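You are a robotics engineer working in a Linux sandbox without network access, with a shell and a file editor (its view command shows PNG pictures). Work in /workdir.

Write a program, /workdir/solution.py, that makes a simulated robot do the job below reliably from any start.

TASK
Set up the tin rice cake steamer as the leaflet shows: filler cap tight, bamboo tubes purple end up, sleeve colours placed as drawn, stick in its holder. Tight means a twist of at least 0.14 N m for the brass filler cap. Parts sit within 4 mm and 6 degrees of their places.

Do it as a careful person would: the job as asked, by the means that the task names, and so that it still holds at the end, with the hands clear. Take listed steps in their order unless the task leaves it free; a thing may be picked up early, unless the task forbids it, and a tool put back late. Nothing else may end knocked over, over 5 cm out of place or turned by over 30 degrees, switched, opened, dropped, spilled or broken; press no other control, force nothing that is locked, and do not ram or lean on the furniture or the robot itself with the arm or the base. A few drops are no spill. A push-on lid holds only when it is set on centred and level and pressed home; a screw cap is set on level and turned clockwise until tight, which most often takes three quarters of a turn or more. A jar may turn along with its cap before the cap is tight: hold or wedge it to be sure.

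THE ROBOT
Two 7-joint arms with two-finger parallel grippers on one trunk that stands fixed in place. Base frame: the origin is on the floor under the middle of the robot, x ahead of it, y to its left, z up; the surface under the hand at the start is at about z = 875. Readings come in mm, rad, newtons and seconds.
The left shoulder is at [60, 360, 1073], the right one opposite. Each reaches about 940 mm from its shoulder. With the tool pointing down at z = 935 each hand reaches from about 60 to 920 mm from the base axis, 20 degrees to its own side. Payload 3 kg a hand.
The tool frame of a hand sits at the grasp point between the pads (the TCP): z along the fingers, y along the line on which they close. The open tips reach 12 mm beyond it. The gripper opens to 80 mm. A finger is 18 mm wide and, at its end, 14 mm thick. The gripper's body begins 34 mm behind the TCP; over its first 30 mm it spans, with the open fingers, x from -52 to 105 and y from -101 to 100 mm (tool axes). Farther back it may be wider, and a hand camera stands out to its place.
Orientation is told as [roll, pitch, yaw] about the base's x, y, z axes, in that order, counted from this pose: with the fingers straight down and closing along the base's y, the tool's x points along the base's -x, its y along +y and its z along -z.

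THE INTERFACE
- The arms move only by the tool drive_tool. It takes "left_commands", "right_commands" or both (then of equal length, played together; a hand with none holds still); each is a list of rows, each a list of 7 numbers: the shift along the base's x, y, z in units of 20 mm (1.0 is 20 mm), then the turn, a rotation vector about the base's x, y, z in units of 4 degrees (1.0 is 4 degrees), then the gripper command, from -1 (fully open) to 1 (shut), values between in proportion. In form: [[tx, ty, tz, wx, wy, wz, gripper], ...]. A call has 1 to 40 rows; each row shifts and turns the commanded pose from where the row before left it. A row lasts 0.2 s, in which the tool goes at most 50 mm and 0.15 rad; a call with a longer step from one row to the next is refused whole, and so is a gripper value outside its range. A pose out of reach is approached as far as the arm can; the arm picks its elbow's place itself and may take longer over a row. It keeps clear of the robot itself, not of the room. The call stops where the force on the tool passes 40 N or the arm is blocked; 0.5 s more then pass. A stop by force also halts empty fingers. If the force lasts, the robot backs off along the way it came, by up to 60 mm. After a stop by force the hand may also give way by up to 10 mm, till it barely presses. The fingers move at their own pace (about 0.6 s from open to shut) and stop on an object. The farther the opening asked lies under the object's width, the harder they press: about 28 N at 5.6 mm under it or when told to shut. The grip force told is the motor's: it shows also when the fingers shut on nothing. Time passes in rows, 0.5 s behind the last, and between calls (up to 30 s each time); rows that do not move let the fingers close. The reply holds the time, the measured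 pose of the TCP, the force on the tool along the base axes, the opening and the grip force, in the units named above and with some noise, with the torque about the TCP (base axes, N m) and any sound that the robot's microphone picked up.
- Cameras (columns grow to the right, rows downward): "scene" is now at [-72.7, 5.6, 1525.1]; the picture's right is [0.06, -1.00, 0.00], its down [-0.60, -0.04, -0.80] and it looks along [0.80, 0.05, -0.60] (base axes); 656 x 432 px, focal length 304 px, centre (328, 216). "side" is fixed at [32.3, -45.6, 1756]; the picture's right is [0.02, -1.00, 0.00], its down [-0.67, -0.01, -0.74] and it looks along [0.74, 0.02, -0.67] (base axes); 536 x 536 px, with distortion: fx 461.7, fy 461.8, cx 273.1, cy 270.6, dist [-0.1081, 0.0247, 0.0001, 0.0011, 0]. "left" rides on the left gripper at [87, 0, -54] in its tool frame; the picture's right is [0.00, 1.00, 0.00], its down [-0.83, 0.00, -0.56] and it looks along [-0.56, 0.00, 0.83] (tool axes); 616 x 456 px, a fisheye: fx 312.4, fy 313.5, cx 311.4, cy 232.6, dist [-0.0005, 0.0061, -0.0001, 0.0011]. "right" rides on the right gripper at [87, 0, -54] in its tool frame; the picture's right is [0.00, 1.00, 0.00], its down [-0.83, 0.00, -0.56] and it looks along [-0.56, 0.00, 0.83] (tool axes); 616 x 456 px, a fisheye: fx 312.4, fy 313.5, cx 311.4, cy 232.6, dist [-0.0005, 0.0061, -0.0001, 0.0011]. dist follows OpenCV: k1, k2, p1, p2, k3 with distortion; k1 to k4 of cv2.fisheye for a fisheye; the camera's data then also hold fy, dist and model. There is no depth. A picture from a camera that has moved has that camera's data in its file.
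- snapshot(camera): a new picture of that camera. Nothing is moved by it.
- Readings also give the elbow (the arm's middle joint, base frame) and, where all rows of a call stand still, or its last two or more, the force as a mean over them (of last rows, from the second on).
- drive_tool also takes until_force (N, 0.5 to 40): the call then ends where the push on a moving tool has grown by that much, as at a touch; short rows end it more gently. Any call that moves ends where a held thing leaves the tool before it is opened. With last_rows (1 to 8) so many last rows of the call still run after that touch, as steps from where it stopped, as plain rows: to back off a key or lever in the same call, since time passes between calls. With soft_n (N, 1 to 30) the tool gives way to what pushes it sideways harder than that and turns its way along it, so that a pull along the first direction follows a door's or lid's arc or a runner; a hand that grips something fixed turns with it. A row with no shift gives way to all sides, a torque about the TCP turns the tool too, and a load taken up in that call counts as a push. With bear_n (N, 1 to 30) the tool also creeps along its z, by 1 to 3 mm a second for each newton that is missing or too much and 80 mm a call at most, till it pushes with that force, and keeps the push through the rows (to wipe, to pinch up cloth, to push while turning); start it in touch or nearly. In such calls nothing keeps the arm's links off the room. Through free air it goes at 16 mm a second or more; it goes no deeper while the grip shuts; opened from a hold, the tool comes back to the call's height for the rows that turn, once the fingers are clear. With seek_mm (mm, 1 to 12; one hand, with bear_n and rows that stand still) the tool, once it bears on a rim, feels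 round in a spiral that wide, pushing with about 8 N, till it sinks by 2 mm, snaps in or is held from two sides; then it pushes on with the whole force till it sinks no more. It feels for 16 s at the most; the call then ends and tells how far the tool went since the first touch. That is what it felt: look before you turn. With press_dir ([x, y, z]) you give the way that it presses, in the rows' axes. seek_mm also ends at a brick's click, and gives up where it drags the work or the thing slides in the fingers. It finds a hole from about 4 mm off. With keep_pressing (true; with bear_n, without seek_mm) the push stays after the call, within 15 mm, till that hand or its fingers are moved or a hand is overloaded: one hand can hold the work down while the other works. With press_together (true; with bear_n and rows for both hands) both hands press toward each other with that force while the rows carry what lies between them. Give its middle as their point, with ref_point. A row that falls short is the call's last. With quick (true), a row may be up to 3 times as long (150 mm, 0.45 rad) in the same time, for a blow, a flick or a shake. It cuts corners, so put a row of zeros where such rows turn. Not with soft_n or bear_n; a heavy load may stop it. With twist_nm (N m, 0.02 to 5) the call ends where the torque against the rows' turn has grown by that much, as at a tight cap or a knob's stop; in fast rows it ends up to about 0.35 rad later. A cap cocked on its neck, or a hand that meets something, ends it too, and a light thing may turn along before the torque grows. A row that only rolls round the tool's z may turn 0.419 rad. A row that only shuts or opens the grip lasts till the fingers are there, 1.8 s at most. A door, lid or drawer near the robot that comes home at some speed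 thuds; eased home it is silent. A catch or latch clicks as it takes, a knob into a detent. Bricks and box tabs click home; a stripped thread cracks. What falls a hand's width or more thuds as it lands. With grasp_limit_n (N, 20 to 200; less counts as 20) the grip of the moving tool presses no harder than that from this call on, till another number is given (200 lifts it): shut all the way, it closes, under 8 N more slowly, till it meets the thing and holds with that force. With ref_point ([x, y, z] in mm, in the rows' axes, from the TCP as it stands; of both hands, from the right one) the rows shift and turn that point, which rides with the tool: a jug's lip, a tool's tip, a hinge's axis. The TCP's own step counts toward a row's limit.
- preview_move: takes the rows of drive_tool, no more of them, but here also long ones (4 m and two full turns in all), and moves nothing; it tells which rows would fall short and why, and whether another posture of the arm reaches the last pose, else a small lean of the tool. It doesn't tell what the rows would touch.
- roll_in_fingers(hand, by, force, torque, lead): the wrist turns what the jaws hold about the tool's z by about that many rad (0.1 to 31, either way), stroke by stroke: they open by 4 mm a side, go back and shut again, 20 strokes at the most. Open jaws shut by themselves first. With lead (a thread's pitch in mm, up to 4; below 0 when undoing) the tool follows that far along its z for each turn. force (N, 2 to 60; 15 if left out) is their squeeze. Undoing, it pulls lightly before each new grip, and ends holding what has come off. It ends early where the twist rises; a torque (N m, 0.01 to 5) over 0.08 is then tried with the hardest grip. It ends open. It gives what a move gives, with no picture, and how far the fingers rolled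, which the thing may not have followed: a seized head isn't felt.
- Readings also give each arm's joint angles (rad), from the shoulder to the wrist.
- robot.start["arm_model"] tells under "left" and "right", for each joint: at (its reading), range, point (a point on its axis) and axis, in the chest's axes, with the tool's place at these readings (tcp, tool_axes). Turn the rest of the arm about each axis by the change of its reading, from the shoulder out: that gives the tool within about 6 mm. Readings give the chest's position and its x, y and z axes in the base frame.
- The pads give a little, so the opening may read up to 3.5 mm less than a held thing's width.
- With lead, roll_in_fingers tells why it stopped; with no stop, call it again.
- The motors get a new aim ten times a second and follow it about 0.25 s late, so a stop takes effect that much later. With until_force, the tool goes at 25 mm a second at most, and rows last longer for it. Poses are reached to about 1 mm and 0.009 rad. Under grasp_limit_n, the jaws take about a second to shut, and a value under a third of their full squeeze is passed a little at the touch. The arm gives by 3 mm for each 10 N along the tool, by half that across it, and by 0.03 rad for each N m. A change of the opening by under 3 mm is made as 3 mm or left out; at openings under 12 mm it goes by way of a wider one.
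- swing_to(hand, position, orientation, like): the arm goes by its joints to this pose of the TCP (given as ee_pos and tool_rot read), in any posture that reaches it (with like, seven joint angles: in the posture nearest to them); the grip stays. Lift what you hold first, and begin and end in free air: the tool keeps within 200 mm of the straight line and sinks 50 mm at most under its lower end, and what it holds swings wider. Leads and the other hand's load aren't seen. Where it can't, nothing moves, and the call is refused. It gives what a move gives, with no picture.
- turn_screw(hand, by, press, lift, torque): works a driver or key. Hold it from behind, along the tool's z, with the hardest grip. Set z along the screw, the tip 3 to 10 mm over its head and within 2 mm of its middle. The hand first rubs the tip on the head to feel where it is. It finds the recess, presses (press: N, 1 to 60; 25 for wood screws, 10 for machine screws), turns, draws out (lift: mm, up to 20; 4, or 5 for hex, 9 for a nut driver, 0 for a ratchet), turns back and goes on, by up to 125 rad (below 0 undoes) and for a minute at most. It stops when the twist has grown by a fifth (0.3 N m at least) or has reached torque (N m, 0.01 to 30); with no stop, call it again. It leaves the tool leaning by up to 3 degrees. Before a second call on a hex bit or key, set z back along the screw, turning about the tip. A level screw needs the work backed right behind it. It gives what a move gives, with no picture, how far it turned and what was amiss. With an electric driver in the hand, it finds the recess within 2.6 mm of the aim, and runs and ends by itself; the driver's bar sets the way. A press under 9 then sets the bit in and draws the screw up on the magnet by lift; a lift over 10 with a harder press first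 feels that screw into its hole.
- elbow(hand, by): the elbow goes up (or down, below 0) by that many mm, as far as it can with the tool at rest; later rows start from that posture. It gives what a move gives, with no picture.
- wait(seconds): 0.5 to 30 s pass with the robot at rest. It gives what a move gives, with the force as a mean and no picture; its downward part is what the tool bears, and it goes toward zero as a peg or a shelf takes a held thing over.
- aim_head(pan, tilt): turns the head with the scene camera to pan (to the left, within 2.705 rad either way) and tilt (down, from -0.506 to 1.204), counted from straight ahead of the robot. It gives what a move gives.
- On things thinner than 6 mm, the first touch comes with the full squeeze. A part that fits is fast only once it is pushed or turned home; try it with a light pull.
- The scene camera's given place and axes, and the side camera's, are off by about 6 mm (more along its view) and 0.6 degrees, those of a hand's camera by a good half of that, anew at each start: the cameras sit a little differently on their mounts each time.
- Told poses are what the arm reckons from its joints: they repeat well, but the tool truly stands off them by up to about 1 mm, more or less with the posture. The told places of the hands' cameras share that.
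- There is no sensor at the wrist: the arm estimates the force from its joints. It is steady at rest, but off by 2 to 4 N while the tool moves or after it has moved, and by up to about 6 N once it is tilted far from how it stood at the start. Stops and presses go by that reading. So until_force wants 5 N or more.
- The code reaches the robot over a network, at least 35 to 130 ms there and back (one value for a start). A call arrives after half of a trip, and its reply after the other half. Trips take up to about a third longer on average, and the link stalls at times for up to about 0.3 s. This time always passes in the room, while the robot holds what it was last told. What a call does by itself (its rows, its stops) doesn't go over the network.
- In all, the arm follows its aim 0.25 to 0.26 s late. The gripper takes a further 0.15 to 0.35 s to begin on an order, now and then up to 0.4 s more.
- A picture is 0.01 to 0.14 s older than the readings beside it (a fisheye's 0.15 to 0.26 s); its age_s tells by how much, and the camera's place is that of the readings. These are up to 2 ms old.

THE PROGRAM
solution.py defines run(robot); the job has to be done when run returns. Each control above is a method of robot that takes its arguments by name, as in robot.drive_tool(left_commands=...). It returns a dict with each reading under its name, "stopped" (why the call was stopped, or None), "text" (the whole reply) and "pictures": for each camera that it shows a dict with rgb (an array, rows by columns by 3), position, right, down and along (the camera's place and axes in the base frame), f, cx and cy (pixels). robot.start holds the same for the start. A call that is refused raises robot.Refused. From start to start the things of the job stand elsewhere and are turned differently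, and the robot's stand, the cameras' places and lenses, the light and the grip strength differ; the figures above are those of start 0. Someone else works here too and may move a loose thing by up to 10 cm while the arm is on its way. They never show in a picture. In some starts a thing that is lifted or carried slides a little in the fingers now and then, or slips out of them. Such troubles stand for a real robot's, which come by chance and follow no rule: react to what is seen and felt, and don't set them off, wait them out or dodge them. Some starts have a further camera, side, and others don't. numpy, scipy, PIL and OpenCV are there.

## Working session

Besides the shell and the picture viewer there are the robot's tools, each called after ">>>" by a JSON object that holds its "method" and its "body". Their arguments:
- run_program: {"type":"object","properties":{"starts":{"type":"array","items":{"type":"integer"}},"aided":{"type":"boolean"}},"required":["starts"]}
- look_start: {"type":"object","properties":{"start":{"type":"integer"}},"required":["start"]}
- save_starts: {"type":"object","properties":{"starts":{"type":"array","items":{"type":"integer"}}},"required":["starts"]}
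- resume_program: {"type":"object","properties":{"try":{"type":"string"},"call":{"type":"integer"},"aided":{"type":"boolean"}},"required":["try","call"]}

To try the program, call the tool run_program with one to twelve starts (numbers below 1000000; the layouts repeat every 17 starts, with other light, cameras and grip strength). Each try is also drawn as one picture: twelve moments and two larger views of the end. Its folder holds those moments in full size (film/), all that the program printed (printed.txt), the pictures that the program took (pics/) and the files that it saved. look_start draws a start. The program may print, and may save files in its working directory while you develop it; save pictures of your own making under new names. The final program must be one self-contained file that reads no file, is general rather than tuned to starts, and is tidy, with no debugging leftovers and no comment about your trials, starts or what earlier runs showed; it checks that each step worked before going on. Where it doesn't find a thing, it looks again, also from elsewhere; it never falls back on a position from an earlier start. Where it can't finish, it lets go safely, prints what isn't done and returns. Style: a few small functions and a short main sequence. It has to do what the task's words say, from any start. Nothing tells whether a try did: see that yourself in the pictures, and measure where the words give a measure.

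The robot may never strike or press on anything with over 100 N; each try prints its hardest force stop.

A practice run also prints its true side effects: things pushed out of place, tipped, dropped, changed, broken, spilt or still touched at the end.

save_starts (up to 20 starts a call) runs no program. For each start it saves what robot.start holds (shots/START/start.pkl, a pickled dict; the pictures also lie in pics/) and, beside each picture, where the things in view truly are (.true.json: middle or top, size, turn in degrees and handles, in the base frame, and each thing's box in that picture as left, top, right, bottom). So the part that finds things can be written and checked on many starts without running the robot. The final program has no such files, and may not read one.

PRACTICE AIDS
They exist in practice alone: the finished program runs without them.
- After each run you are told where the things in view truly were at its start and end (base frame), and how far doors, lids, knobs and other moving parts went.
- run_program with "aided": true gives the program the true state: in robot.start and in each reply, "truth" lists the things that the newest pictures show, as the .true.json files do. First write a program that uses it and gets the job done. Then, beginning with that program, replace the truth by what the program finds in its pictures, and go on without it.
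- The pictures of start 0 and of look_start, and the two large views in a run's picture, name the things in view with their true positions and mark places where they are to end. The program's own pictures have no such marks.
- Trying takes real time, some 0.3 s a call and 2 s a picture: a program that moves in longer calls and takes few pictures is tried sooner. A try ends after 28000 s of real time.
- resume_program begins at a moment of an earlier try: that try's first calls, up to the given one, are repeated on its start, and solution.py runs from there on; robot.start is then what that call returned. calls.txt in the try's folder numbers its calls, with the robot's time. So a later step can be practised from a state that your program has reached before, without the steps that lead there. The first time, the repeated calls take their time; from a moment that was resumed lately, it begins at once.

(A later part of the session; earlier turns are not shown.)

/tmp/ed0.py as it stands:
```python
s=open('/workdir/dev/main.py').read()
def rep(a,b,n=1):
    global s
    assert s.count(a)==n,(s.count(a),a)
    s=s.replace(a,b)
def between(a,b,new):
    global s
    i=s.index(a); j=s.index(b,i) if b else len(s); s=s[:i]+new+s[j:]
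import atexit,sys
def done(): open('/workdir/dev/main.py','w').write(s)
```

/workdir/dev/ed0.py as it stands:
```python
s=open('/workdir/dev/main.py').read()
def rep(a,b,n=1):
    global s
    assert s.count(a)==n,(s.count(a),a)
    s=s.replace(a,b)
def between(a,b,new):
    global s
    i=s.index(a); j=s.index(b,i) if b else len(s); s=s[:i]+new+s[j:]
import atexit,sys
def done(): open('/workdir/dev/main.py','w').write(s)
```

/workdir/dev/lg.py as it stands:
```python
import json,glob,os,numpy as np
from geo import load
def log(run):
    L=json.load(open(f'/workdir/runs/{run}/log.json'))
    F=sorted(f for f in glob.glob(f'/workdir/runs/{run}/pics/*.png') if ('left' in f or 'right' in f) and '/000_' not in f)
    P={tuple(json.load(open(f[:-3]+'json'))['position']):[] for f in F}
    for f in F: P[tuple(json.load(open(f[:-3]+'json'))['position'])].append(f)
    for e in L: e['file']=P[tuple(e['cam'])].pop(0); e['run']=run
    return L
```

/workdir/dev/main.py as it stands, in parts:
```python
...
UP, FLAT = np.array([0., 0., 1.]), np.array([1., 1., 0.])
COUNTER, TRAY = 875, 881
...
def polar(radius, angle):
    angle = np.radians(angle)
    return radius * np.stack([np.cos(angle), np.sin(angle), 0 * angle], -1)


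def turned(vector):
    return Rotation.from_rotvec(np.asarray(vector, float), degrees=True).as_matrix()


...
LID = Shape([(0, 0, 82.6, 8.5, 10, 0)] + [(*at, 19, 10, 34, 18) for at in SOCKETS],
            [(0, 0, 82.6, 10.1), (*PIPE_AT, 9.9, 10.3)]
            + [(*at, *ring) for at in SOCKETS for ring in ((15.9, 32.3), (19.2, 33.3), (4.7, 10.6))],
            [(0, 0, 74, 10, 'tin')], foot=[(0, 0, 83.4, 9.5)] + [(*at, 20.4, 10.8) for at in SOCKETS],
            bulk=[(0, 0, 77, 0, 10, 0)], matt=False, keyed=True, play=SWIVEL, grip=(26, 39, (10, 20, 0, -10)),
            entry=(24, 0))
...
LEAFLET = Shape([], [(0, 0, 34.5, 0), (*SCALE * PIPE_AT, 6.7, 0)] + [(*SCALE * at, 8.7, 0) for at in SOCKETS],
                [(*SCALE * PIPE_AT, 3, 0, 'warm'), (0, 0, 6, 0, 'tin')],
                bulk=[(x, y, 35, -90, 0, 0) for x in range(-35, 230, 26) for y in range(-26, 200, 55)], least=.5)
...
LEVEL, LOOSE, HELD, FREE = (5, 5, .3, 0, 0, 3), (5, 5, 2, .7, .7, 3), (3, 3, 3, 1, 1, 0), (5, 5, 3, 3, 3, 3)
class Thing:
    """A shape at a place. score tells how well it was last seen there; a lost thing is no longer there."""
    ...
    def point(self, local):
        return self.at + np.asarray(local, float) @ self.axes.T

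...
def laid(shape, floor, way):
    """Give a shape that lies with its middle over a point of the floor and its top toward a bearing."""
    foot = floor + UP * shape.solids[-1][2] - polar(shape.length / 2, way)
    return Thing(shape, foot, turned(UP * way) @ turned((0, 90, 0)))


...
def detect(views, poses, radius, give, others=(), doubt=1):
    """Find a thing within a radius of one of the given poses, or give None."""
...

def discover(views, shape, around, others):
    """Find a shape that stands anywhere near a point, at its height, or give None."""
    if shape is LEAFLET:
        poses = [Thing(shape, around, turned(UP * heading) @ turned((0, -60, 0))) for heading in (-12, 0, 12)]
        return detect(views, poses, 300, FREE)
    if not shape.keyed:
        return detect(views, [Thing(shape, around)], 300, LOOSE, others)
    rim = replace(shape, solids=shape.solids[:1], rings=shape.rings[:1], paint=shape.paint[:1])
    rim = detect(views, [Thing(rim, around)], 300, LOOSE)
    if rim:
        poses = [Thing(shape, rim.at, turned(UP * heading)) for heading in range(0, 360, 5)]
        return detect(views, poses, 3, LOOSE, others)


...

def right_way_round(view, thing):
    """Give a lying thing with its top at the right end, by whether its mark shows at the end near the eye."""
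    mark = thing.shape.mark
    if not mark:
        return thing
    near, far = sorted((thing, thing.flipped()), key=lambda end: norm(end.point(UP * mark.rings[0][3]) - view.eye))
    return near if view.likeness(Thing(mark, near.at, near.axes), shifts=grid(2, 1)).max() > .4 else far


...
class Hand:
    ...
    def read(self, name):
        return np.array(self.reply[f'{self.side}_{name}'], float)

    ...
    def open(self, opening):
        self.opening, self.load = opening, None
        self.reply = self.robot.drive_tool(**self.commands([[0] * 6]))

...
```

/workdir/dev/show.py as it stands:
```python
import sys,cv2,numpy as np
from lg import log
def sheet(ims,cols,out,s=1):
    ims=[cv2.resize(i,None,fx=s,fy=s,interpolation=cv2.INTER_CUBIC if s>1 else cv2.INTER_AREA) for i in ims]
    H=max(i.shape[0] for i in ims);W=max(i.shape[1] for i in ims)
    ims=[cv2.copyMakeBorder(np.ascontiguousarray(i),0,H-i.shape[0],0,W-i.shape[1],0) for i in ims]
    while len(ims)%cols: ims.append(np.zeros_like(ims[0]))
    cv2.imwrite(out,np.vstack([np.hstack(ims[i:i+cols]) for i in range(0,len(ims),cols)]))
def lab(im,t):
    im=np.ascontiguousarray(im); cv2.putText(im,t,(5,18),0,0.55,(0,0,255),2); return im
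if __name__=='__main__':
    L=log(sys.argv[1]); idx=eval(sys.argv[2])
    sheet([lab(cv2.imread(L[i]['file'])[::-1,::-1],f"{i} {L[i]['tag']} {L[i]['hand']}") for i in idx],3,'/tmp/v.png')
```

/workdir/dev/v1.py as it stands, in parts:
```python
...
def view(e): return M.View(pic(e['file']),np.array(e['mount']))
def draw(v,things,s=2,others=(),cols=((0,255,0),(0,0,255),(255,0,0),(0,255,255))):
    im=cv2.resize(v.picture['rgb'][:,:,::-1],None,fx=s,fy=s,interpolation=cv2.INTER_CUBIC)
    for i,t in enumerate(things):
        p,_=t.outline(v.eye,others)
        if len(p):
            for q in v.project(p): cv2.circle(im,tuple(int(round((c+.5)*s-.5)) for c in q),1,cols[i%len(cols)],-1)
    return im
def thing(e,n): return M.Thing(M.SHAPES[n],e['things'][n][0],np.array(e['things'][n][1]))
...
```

View /tmp/v.png

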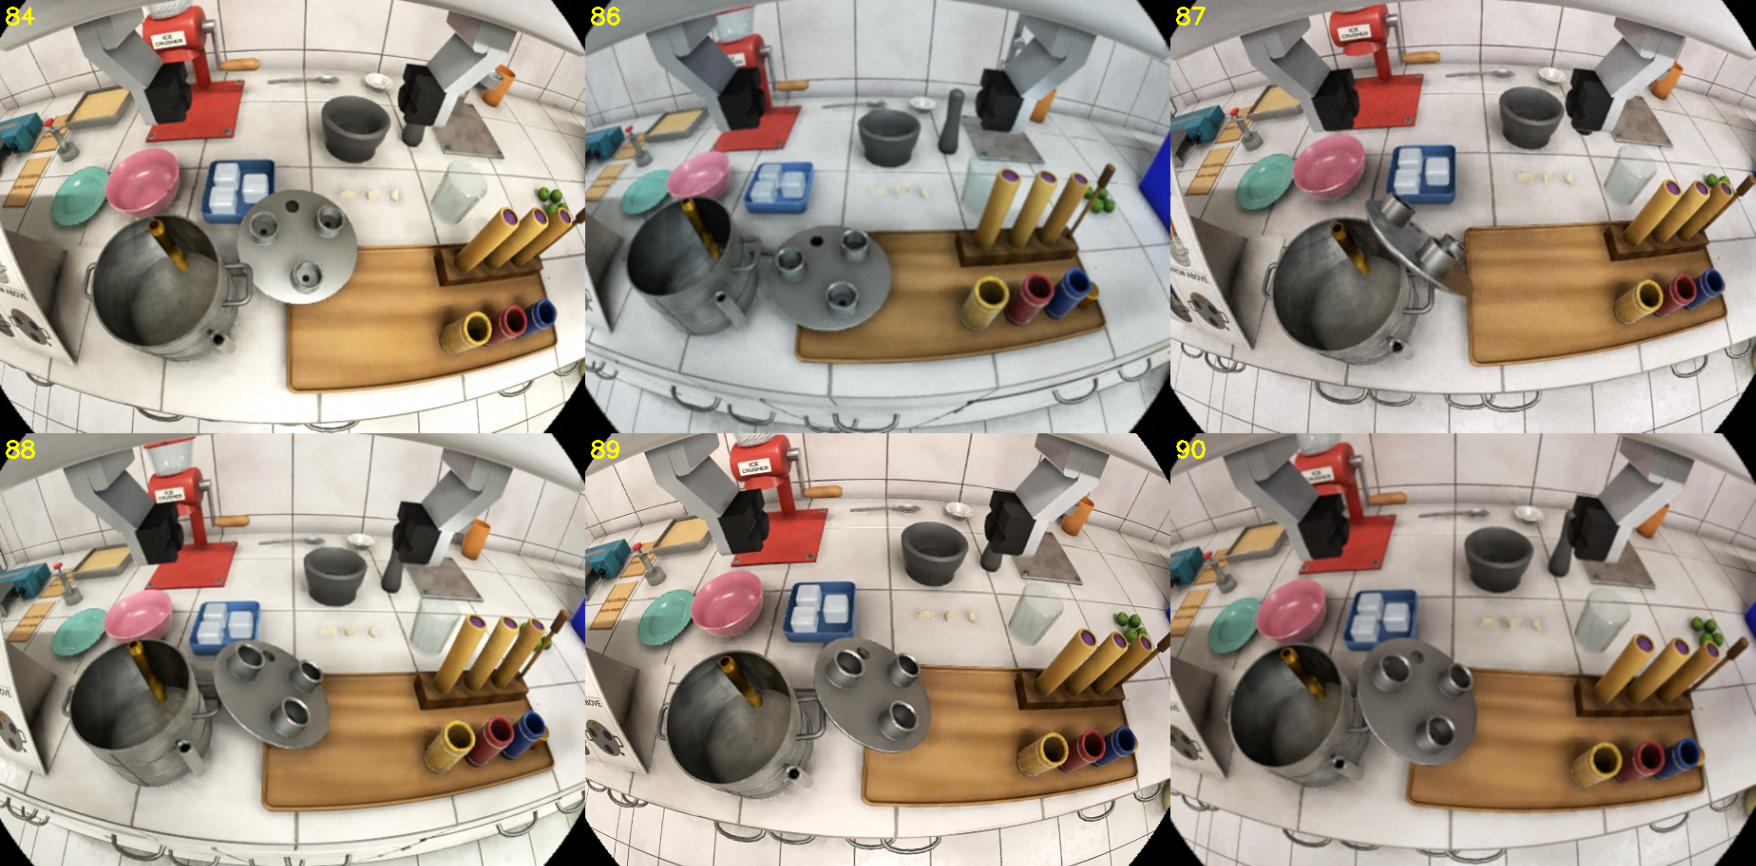

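```bash
cd /workdir; cat dev/v1.py; dev/py dev/v1.py 052_start86 "[25,26,37,38]" lid; grep "CHOOSE\|LOAD" runs/052_start85/out.txt runs/052_start91/out.txt | cut -c1-190
```

```text
import sys,cv2,numpy as np,json,importlib
from lg import log
from geo import load
from show import sheet,lab
import main as M
def pic(f):
    j=json.load(open(f[:-3]+'json')); j['rgb']=cv2.imread(f)[:,:,::-1].copy()
    for k in ('position','right','down','along'): j[k]=np.array(j[k],float)
    return j
def view(e): return M.View(pic(e['file']),np.array(e['mount']))
def draw(v,things,s=2,others=(),cols=((0,255,0),(0,0,255),(255,0,0),(0,255,255))):
    im=cv2.resize(v.picture['rgb'][:,:,::-1],None,fx=s,fy=s,interpolation=cv2.INTER_CUBIC)
    for i,t in enumerate(things):
        p,_=t.outline(v.eye,others)
        if len(p):
            for q in v.project(p): cv2.circle(im,tuple(int(round((c+.5)*s-.5)) for c in q),1,cols[i%len(cols)],-1)
    return im
def thing(e,n): return M.Thing(M.SHAPES[n],e['things'][n][0],np.array(e['things'][n][1]))
if __name__=='__main__':
    L=log(sys.argv[1]); ims=[]
    for i in eval(sys.argv[2]):
        e=L[i-1]; v=view(e); ims.append(lab(draw(v,[thing(e,n) for n in sys.argv[3:]])[::-1,::-1],f"#{e['n']} {e['hand']}"))
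    sheet(ims,2,'/tmp/v.png',.75)
runs/052_start85/out.txt:   CHOOSE left [704.5 -36.6 906.9] [-53.3  10. ] room 18.5 stretch 642
runs/052_start85/out.txt:   LOAD lid #18 left 0.53 tcp in thing [ -0.2 -49.8  26.2] tilt 0.3 w 38.8 ERR [-0.6 -0.3 -0.3] tt 0 dyaw 0.0
runs/052_start85/out.txt:   CHOOSE left [685.3 256.5 999.4] [-94.7   9.8] room 31.8 stretch 569
runs/052_start85/out.txt:   CHOOSE left [713.9  31.3 909.3] [-67.4  10. ] room 17.0 stretch 624
runs/052_start85/out.txt:   LOAD lid #25 left 0.54 tcp in thing [ -0.3 -50.   26.3] tilt 3.3 w 39.0 ERR [-0.1 -0.2 -0.1] tt 3 dyaw 0.0
runs/052_start85/out.txt:   CHOOSE left [684.8 256.4 998.9] [-94.6  13.3] room 29.2 stretch 567
runs/052_start85/out.txt:   LOAD lid #26 left 0.53 tcp in thing [  0.1 -50.   26. ] tilt 0.5 w 39.0 ERR [-0.5 -0.2  1.1] tt 0 dyaw 0.4
runs/052_start91/out.txt:   CHOOSE left [655.5 -31.2 907.7] [-59.3  10. ] room 19.3 stretch 600
runs/052_start91/out.txt:   LOAD lid #18 left 0.57 tcp in thing [  0.4 -51.3  25.9] tilt 0.4 w 38.9 ERR [0.1 1.  0.4] tt 0 dyaw 0.2
runs/052_start91/out.txt:   CHOOSE left [606.4 252.2 998.6] [-91.2  10.3] room 40.1 stretch 492
runs/052_start91/out.txt:   CHOOSE left [681.8  83.2 911.7] [97.1 20. ] room 19.9 stretch 643
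runs/052_start91/out.txt:   LOAD lid #25 left 0.51 tcp in thing [ 1.8 50.7 24.9] tilt 0.6 w 38.9 ERR [0.2 1.2 1. ] tt 0 dyaw 0.1
runs/052_start91/out.txt:   CHOOSE left [606.9 254.2 997.4] [89.  20.1] room 108.1 stretch 512
runs/052_start91/out.txt:   LOAD lid #26 left 0.34 tcp in thing [ 2.3 50.9 23.6] tilt 1.5 w 38.9 ERR [-0.7 -0.8  1.1] tt 5 dyaw 0.9
```

View /tmp/v.png

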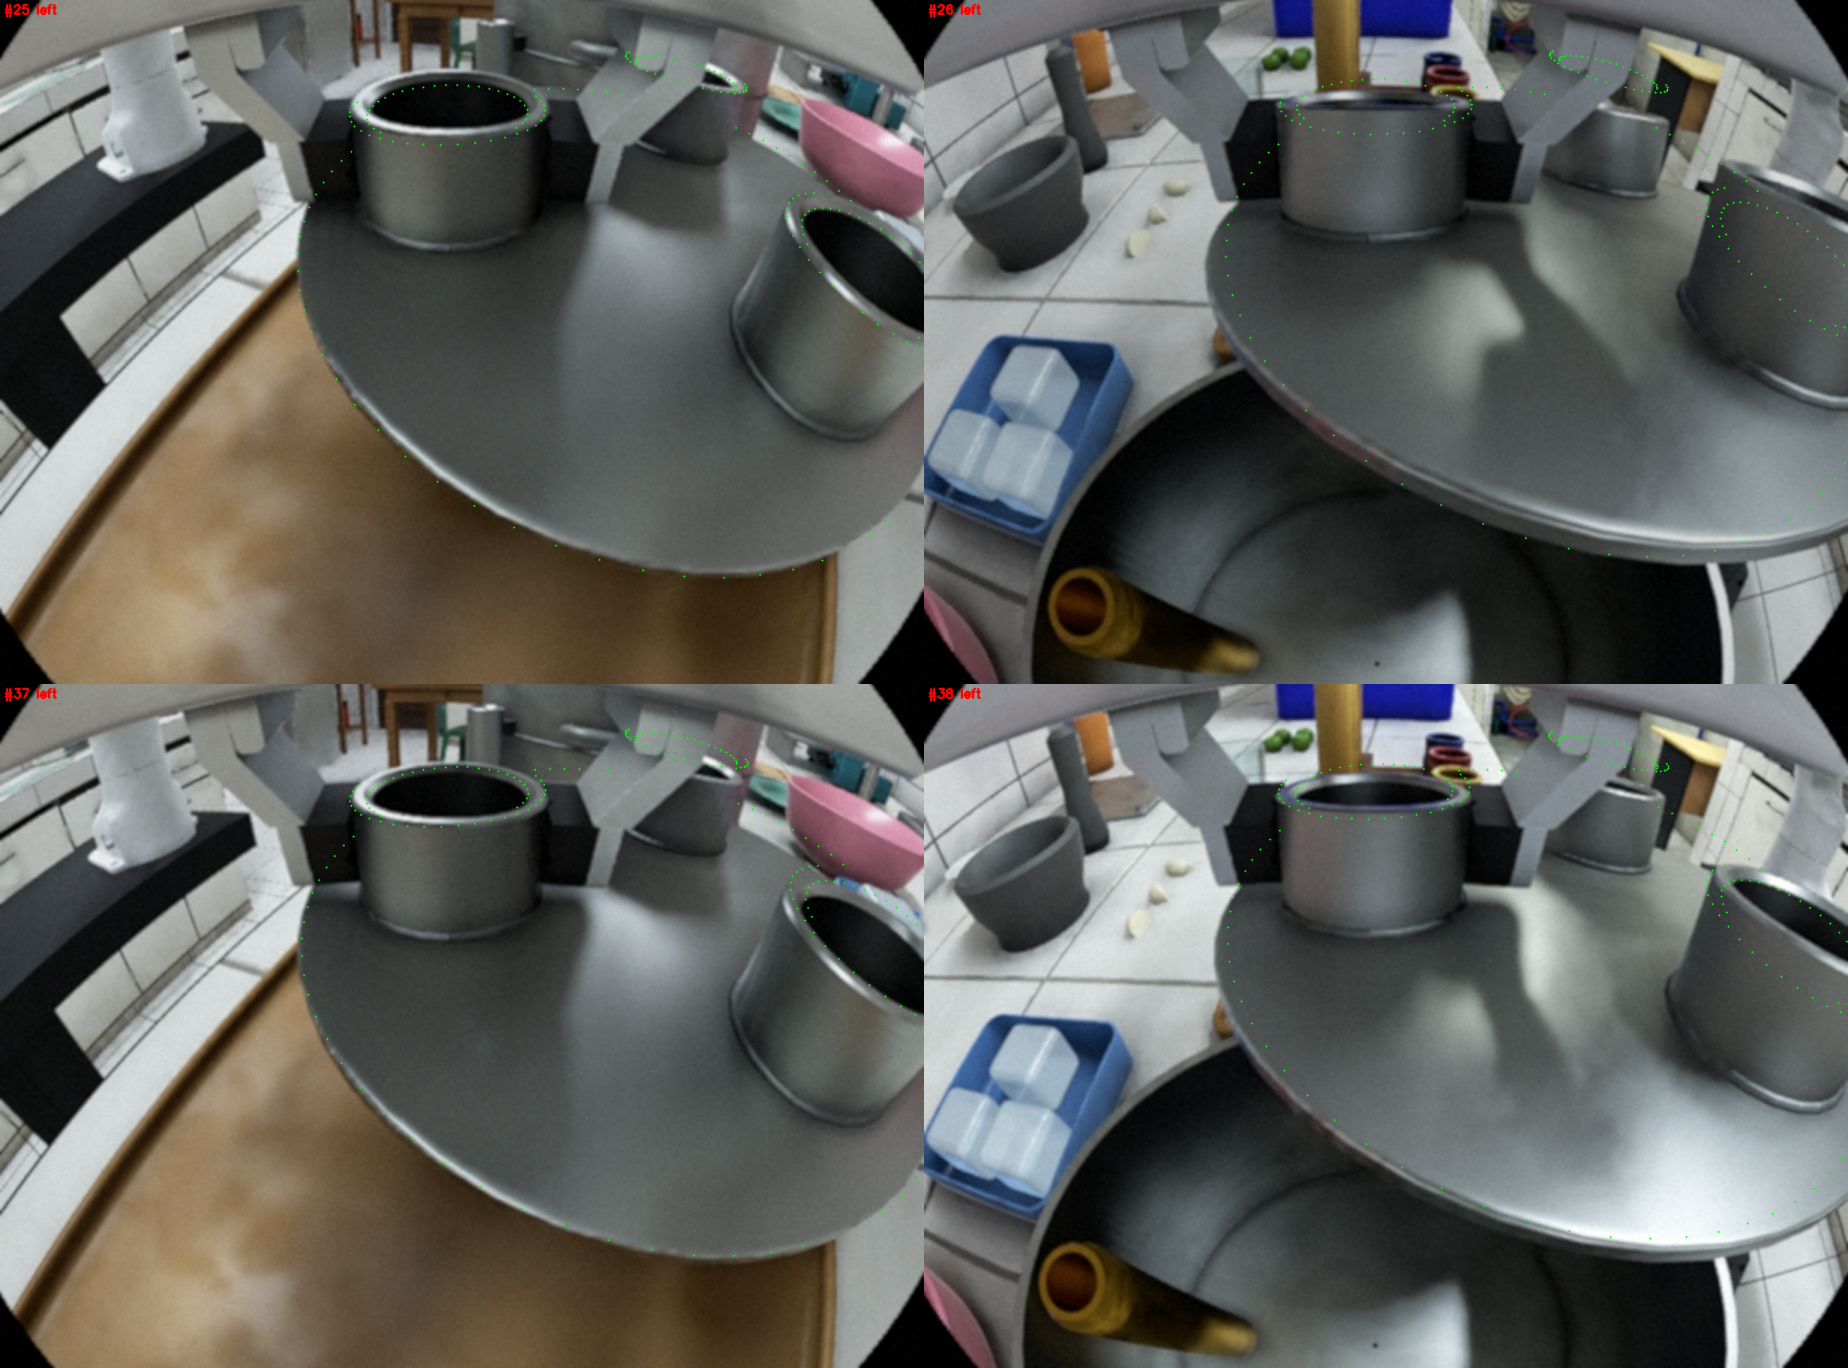

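```bash
cd /workdir; dev/py - <<'EOF'
exec(open('/workdir/dev/ed0.py').read())
between('''def discover(views, shape, around, others):''','''def right_way_round(''','''def detect_keyed(views, poses, radius, give, others, doubt=1):
    """Like detect, for a thing whose heading is unknown: its rim is found first."""
    shape = poses[0].shape
    rim = replace(shape, solids=shape.solids[:1], rings=shape.rings[:1], paint=shape.paint[:1])
    rim = detect(views, [Thing(rim, pose.at, pose.axes) for pose in poses], radius, give, doubt=doubt)
    if rim:
        poses = [Thing(shape, rim.at, rim.axes @ turned(UP * heading)) for heading in range(0, 360, 5)]
        return detect(views, poses, 3, give, others, doubt)


def discover(views, shape, around, others):
    """Find a shape that stands anywhere near a point, at its height, or give None."""
    if shape is LEAFLET:
        poses = [Thing(shape, around, turned(UP * heading) @ turned((0, -60, 0))) for heading in (-12, 0, 12)]
        return detect(views, poses, 300, FREE)
    return (detect_keyed if shape.keyed else detect)(views, [Thing(shape, around)], 300, LOOSE, others)


def discover_fallen(views, shape, around, others):
    """Find a shape that lies, or the lid where it leans on something, near a point, or give None."""
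    floor = around * FLAT + UP * (TRAY + COUNTER) / 2
    if shape is LID:
        poses = [Thing(shape, floor + UP * polar(83, tilt)[1], turned(polar(tilt, way)))
                 for tilt, way in product(range(8, 70, 8), range(0, 360, 15))]
        return detect_keyed(views, poses, 120, FREE, others, doubt=.8)
    return detect(views, [laid(shape, floor, way) for way in range(0, 360, 6)], 200, FREE, others, doubt=.8)


''')
done()
EOF
cat > dev/k1.py <<'EOF'
import sys,time,numpy as np
from v1 import *
from multiprocessing import Pool
def one(run):
    L=log(run); E=[e for e in L if 'lookouts' in e['caller'] and e['n']>12][:2]; views=[view(e) for e in E]
    t=[t for t in E[0]['truth'] if 'nozzle' in t['name']][0]; lid=thing(E[0],'lid')
    others=[thing(E[0],n) for n in E[0]['things'] if n not in('lid','rack')]
    t0=time.time(); f=M.discover_fallen(views,M.LID,lid.at,others); t1=time.time()
    g=M.discover(views,M.LID,lid.at*M.FLAT+M.TRAY*M.UP,others)
    print(run,t['centre'],t['tilt'],t['yaw']+90,'|',f and (round(f.score,2),(f.point((0,0,17))-t['centre']).round(1),round(f.tilt,1),round(f.heading)),f'{t1-t0:.0f}s flat',g and round(g.score,2),flush=True)
    return lab(draw(views[0],[f] if f else [])[::-1,::-1],run)
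if __name__=='__main__':
    with Pool(2) as p: ims=p.map(one,sys.argv[1:])
    sheet(ims,3,'/tmp/v.png',.5)
EOF
dev/py dev/k1.py 052_start{84,85,86,87,88,89,90,91}
```

```text
052_start85 [758.0, 51.0, 902.0] 3 23.0 | (np.float64(0.57), array([ 42. , -72.8,  48.5]), np.float64(47.6), -139) 28s flat 0.57
052_start84 [785.0, 73.0, 912.0] 10 10.0 | (np.float64(0.62), array([ 1.3, -0.3,  0. ]), np.float64(9.9), 10) 28s flat None
052_start86 [761.0, 58.0, 902.0] 3 24.0 | (np.float64(0.59), array([0.2, 0.5, 0.4]), np.float64(3.5), 24) 28s flat 0.59
052_start87 [726.0, 144.0, 953.0] 62 -19.0 | (np.float64(0.57), array([  27.5, -115.1,    2. ]), np.float64(59.4), -162) 28s flat None
052_start88 [782.0, 19.0, 935.0] 33 13.0 | (np.float64(0.64), array([ 0.9, -0.4,  0.1]), np.float64(33.1), 13) 28s flat None
052_start89 [730.0, 20.0, 935.0] 32 20.0 | (np.float64(0.65), array([-0.7,  0.1,  0.2]), np.float64(32.6), 20) 28s flat None
052_start90 [731.0, 78.0, 938.0] 36 15.0 | (np.float64(0.59), array([1. , 0.7, 0.5]), np.float64(36.4), 12) 28s flat None
052_start91 [731.0, 89.0, 904.0] 0 7.0 | (np.float64(0.51), array([ 51.8, 138.6,  53.2]), np.float64(54.0), -109) 28s flat 0.59
```

```bash
cd /workdir; ls; diff dev/main_051.py dev/main.py; wc -l dev/main.py
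```

```text
dev
pics
runs
shots
solution.py
start0
tmp
361a362,371
> def detect_keyed(views, poses, radius, give, others, doubt=1):
>     """Like detect, for a thing whose heading is unknown: its rim is found first."""
>     shape = poses[0].shape
>     rim = replace(shape, solids=shape.solids[:1], rings=shape.rings[:1], paint=shape.paint[:1])
>     rim = detect(views, [Thing(rim, pose.at, pose.axes) for pose in poses], radius, give, doubt=doubt)
>     if rim:
>         poses = [Thing(shape, rim.at, rim.axes @ turned(UP * heading)) for heading in range(0, 360, 5)]
>         return detect(views, poses, 3, give, others, doubt)
> 
> 
367,373c377
<     if not shape.keyed:
<         return detect(views, [Thing(shape, around)], 300, LOOSE, others)
<     rim = replace(shape, solids=shape.solids[:1], rings=shape.rings[:1], paint=shape.paint[:1])
<     rim = detect(views, [Thing(rim, around)], 300, LOOSE)
<     if rim:
<         poses = [Thing(shape, rim.at, turned(UP * heading)) for heading in range(0, 360, 5)]
<         return detect(views, poses, 3, LOOSE, others)
---
>     return (detect_keyed if shape.keyed else detect)(views, [Thing(shape, around)], 300, LOOSE, others)
377,379c381,387
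<     """Find a shape that lies on the tray or the counter near a point, or give None."""
<     poses = [laid(shape, around * FLAT + UP * (TRAY + COUNTER) / 2, way) for way in range(0, 360, 6)]
<     return detect(views, poses, 200, FREE, others, doubt=.8)
---
>     """Find a shape that lies, or the lid where it leans on something, near a point, or give None."""
>     floor = around * FLAT + UP * (TRAY + COUNTER) / 2
>     if shape is LID:
>         poses = [Thing(shape, floor + UP * polar(83, tilt)[1], turned(polar(tilt, way)))
>                  for tilt, way in product(range(8, 70, 8), range(0, 360, 15))]
>         return detect_keyed(views, poses, 120, FREE, others, doubt=.8)
>     return detect(views, [laid(shape, floor, way) for way in range(0, 360, 6)], 200, FREE, others, doubt=.8)
506c514
<         return self.attitude[0] + wrapped(thing.heading - self.load.heading)
---
>         return self.unwound(thing.at, self.attitude[0] + thing.heading - self.load.heading)
550,551c558,559
<     def merit(self, at, attitude, rise, things, opening):
<         """Rate a pose by the room for the open hand, less what the arm lacks to reach it and to rise from it."""
---
>     def merit(self, at, attitude, rise, things, opening=None):
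>         """Rate a pose by the room for the hand, less what the arm lacks to reach it and to rise from it."""
800c808
<         if thing.local(hand.at)[2] > thing.shape.grip[0] + 8:
---
>         if thing.local(hand.at)[2] > thing.shape.grip[0] + 8 or view.likeness(thing)[0] < thing.shape.least / 2:
899,902c907,912
<         if name == 'lid':
<             asides = [polar(CAMERA[0], heading) + polar(50, seat.heading)]
<         poses = [hand.upright(seat.at + (depth + 12) * UP + aside, heading) for aside in asides]
<         self.travel(hand, *max(poses, key=lambda pose: hand.merit(*pose, 0, [self.things['leaflet']], 40)))
---
>         facing = heading
>         if name == 'lid':       # with the camera over the boiler and the lid on the side away from the leaflet
>             facing = seat.heading - 90
>             asides = [polar(CAMERA[0], facing) + polar(50, seat.heading + facing - heading)]
>         poses = [hand.upright(seat.at + (depth + 12) * UP + aside, facing) for aside in asides]
>         self.travel(hand, *max(poses, key=lambda pose: hand.merit(*pose, 0, [self.things['leaflet']])))
1060 dev/main.py
```

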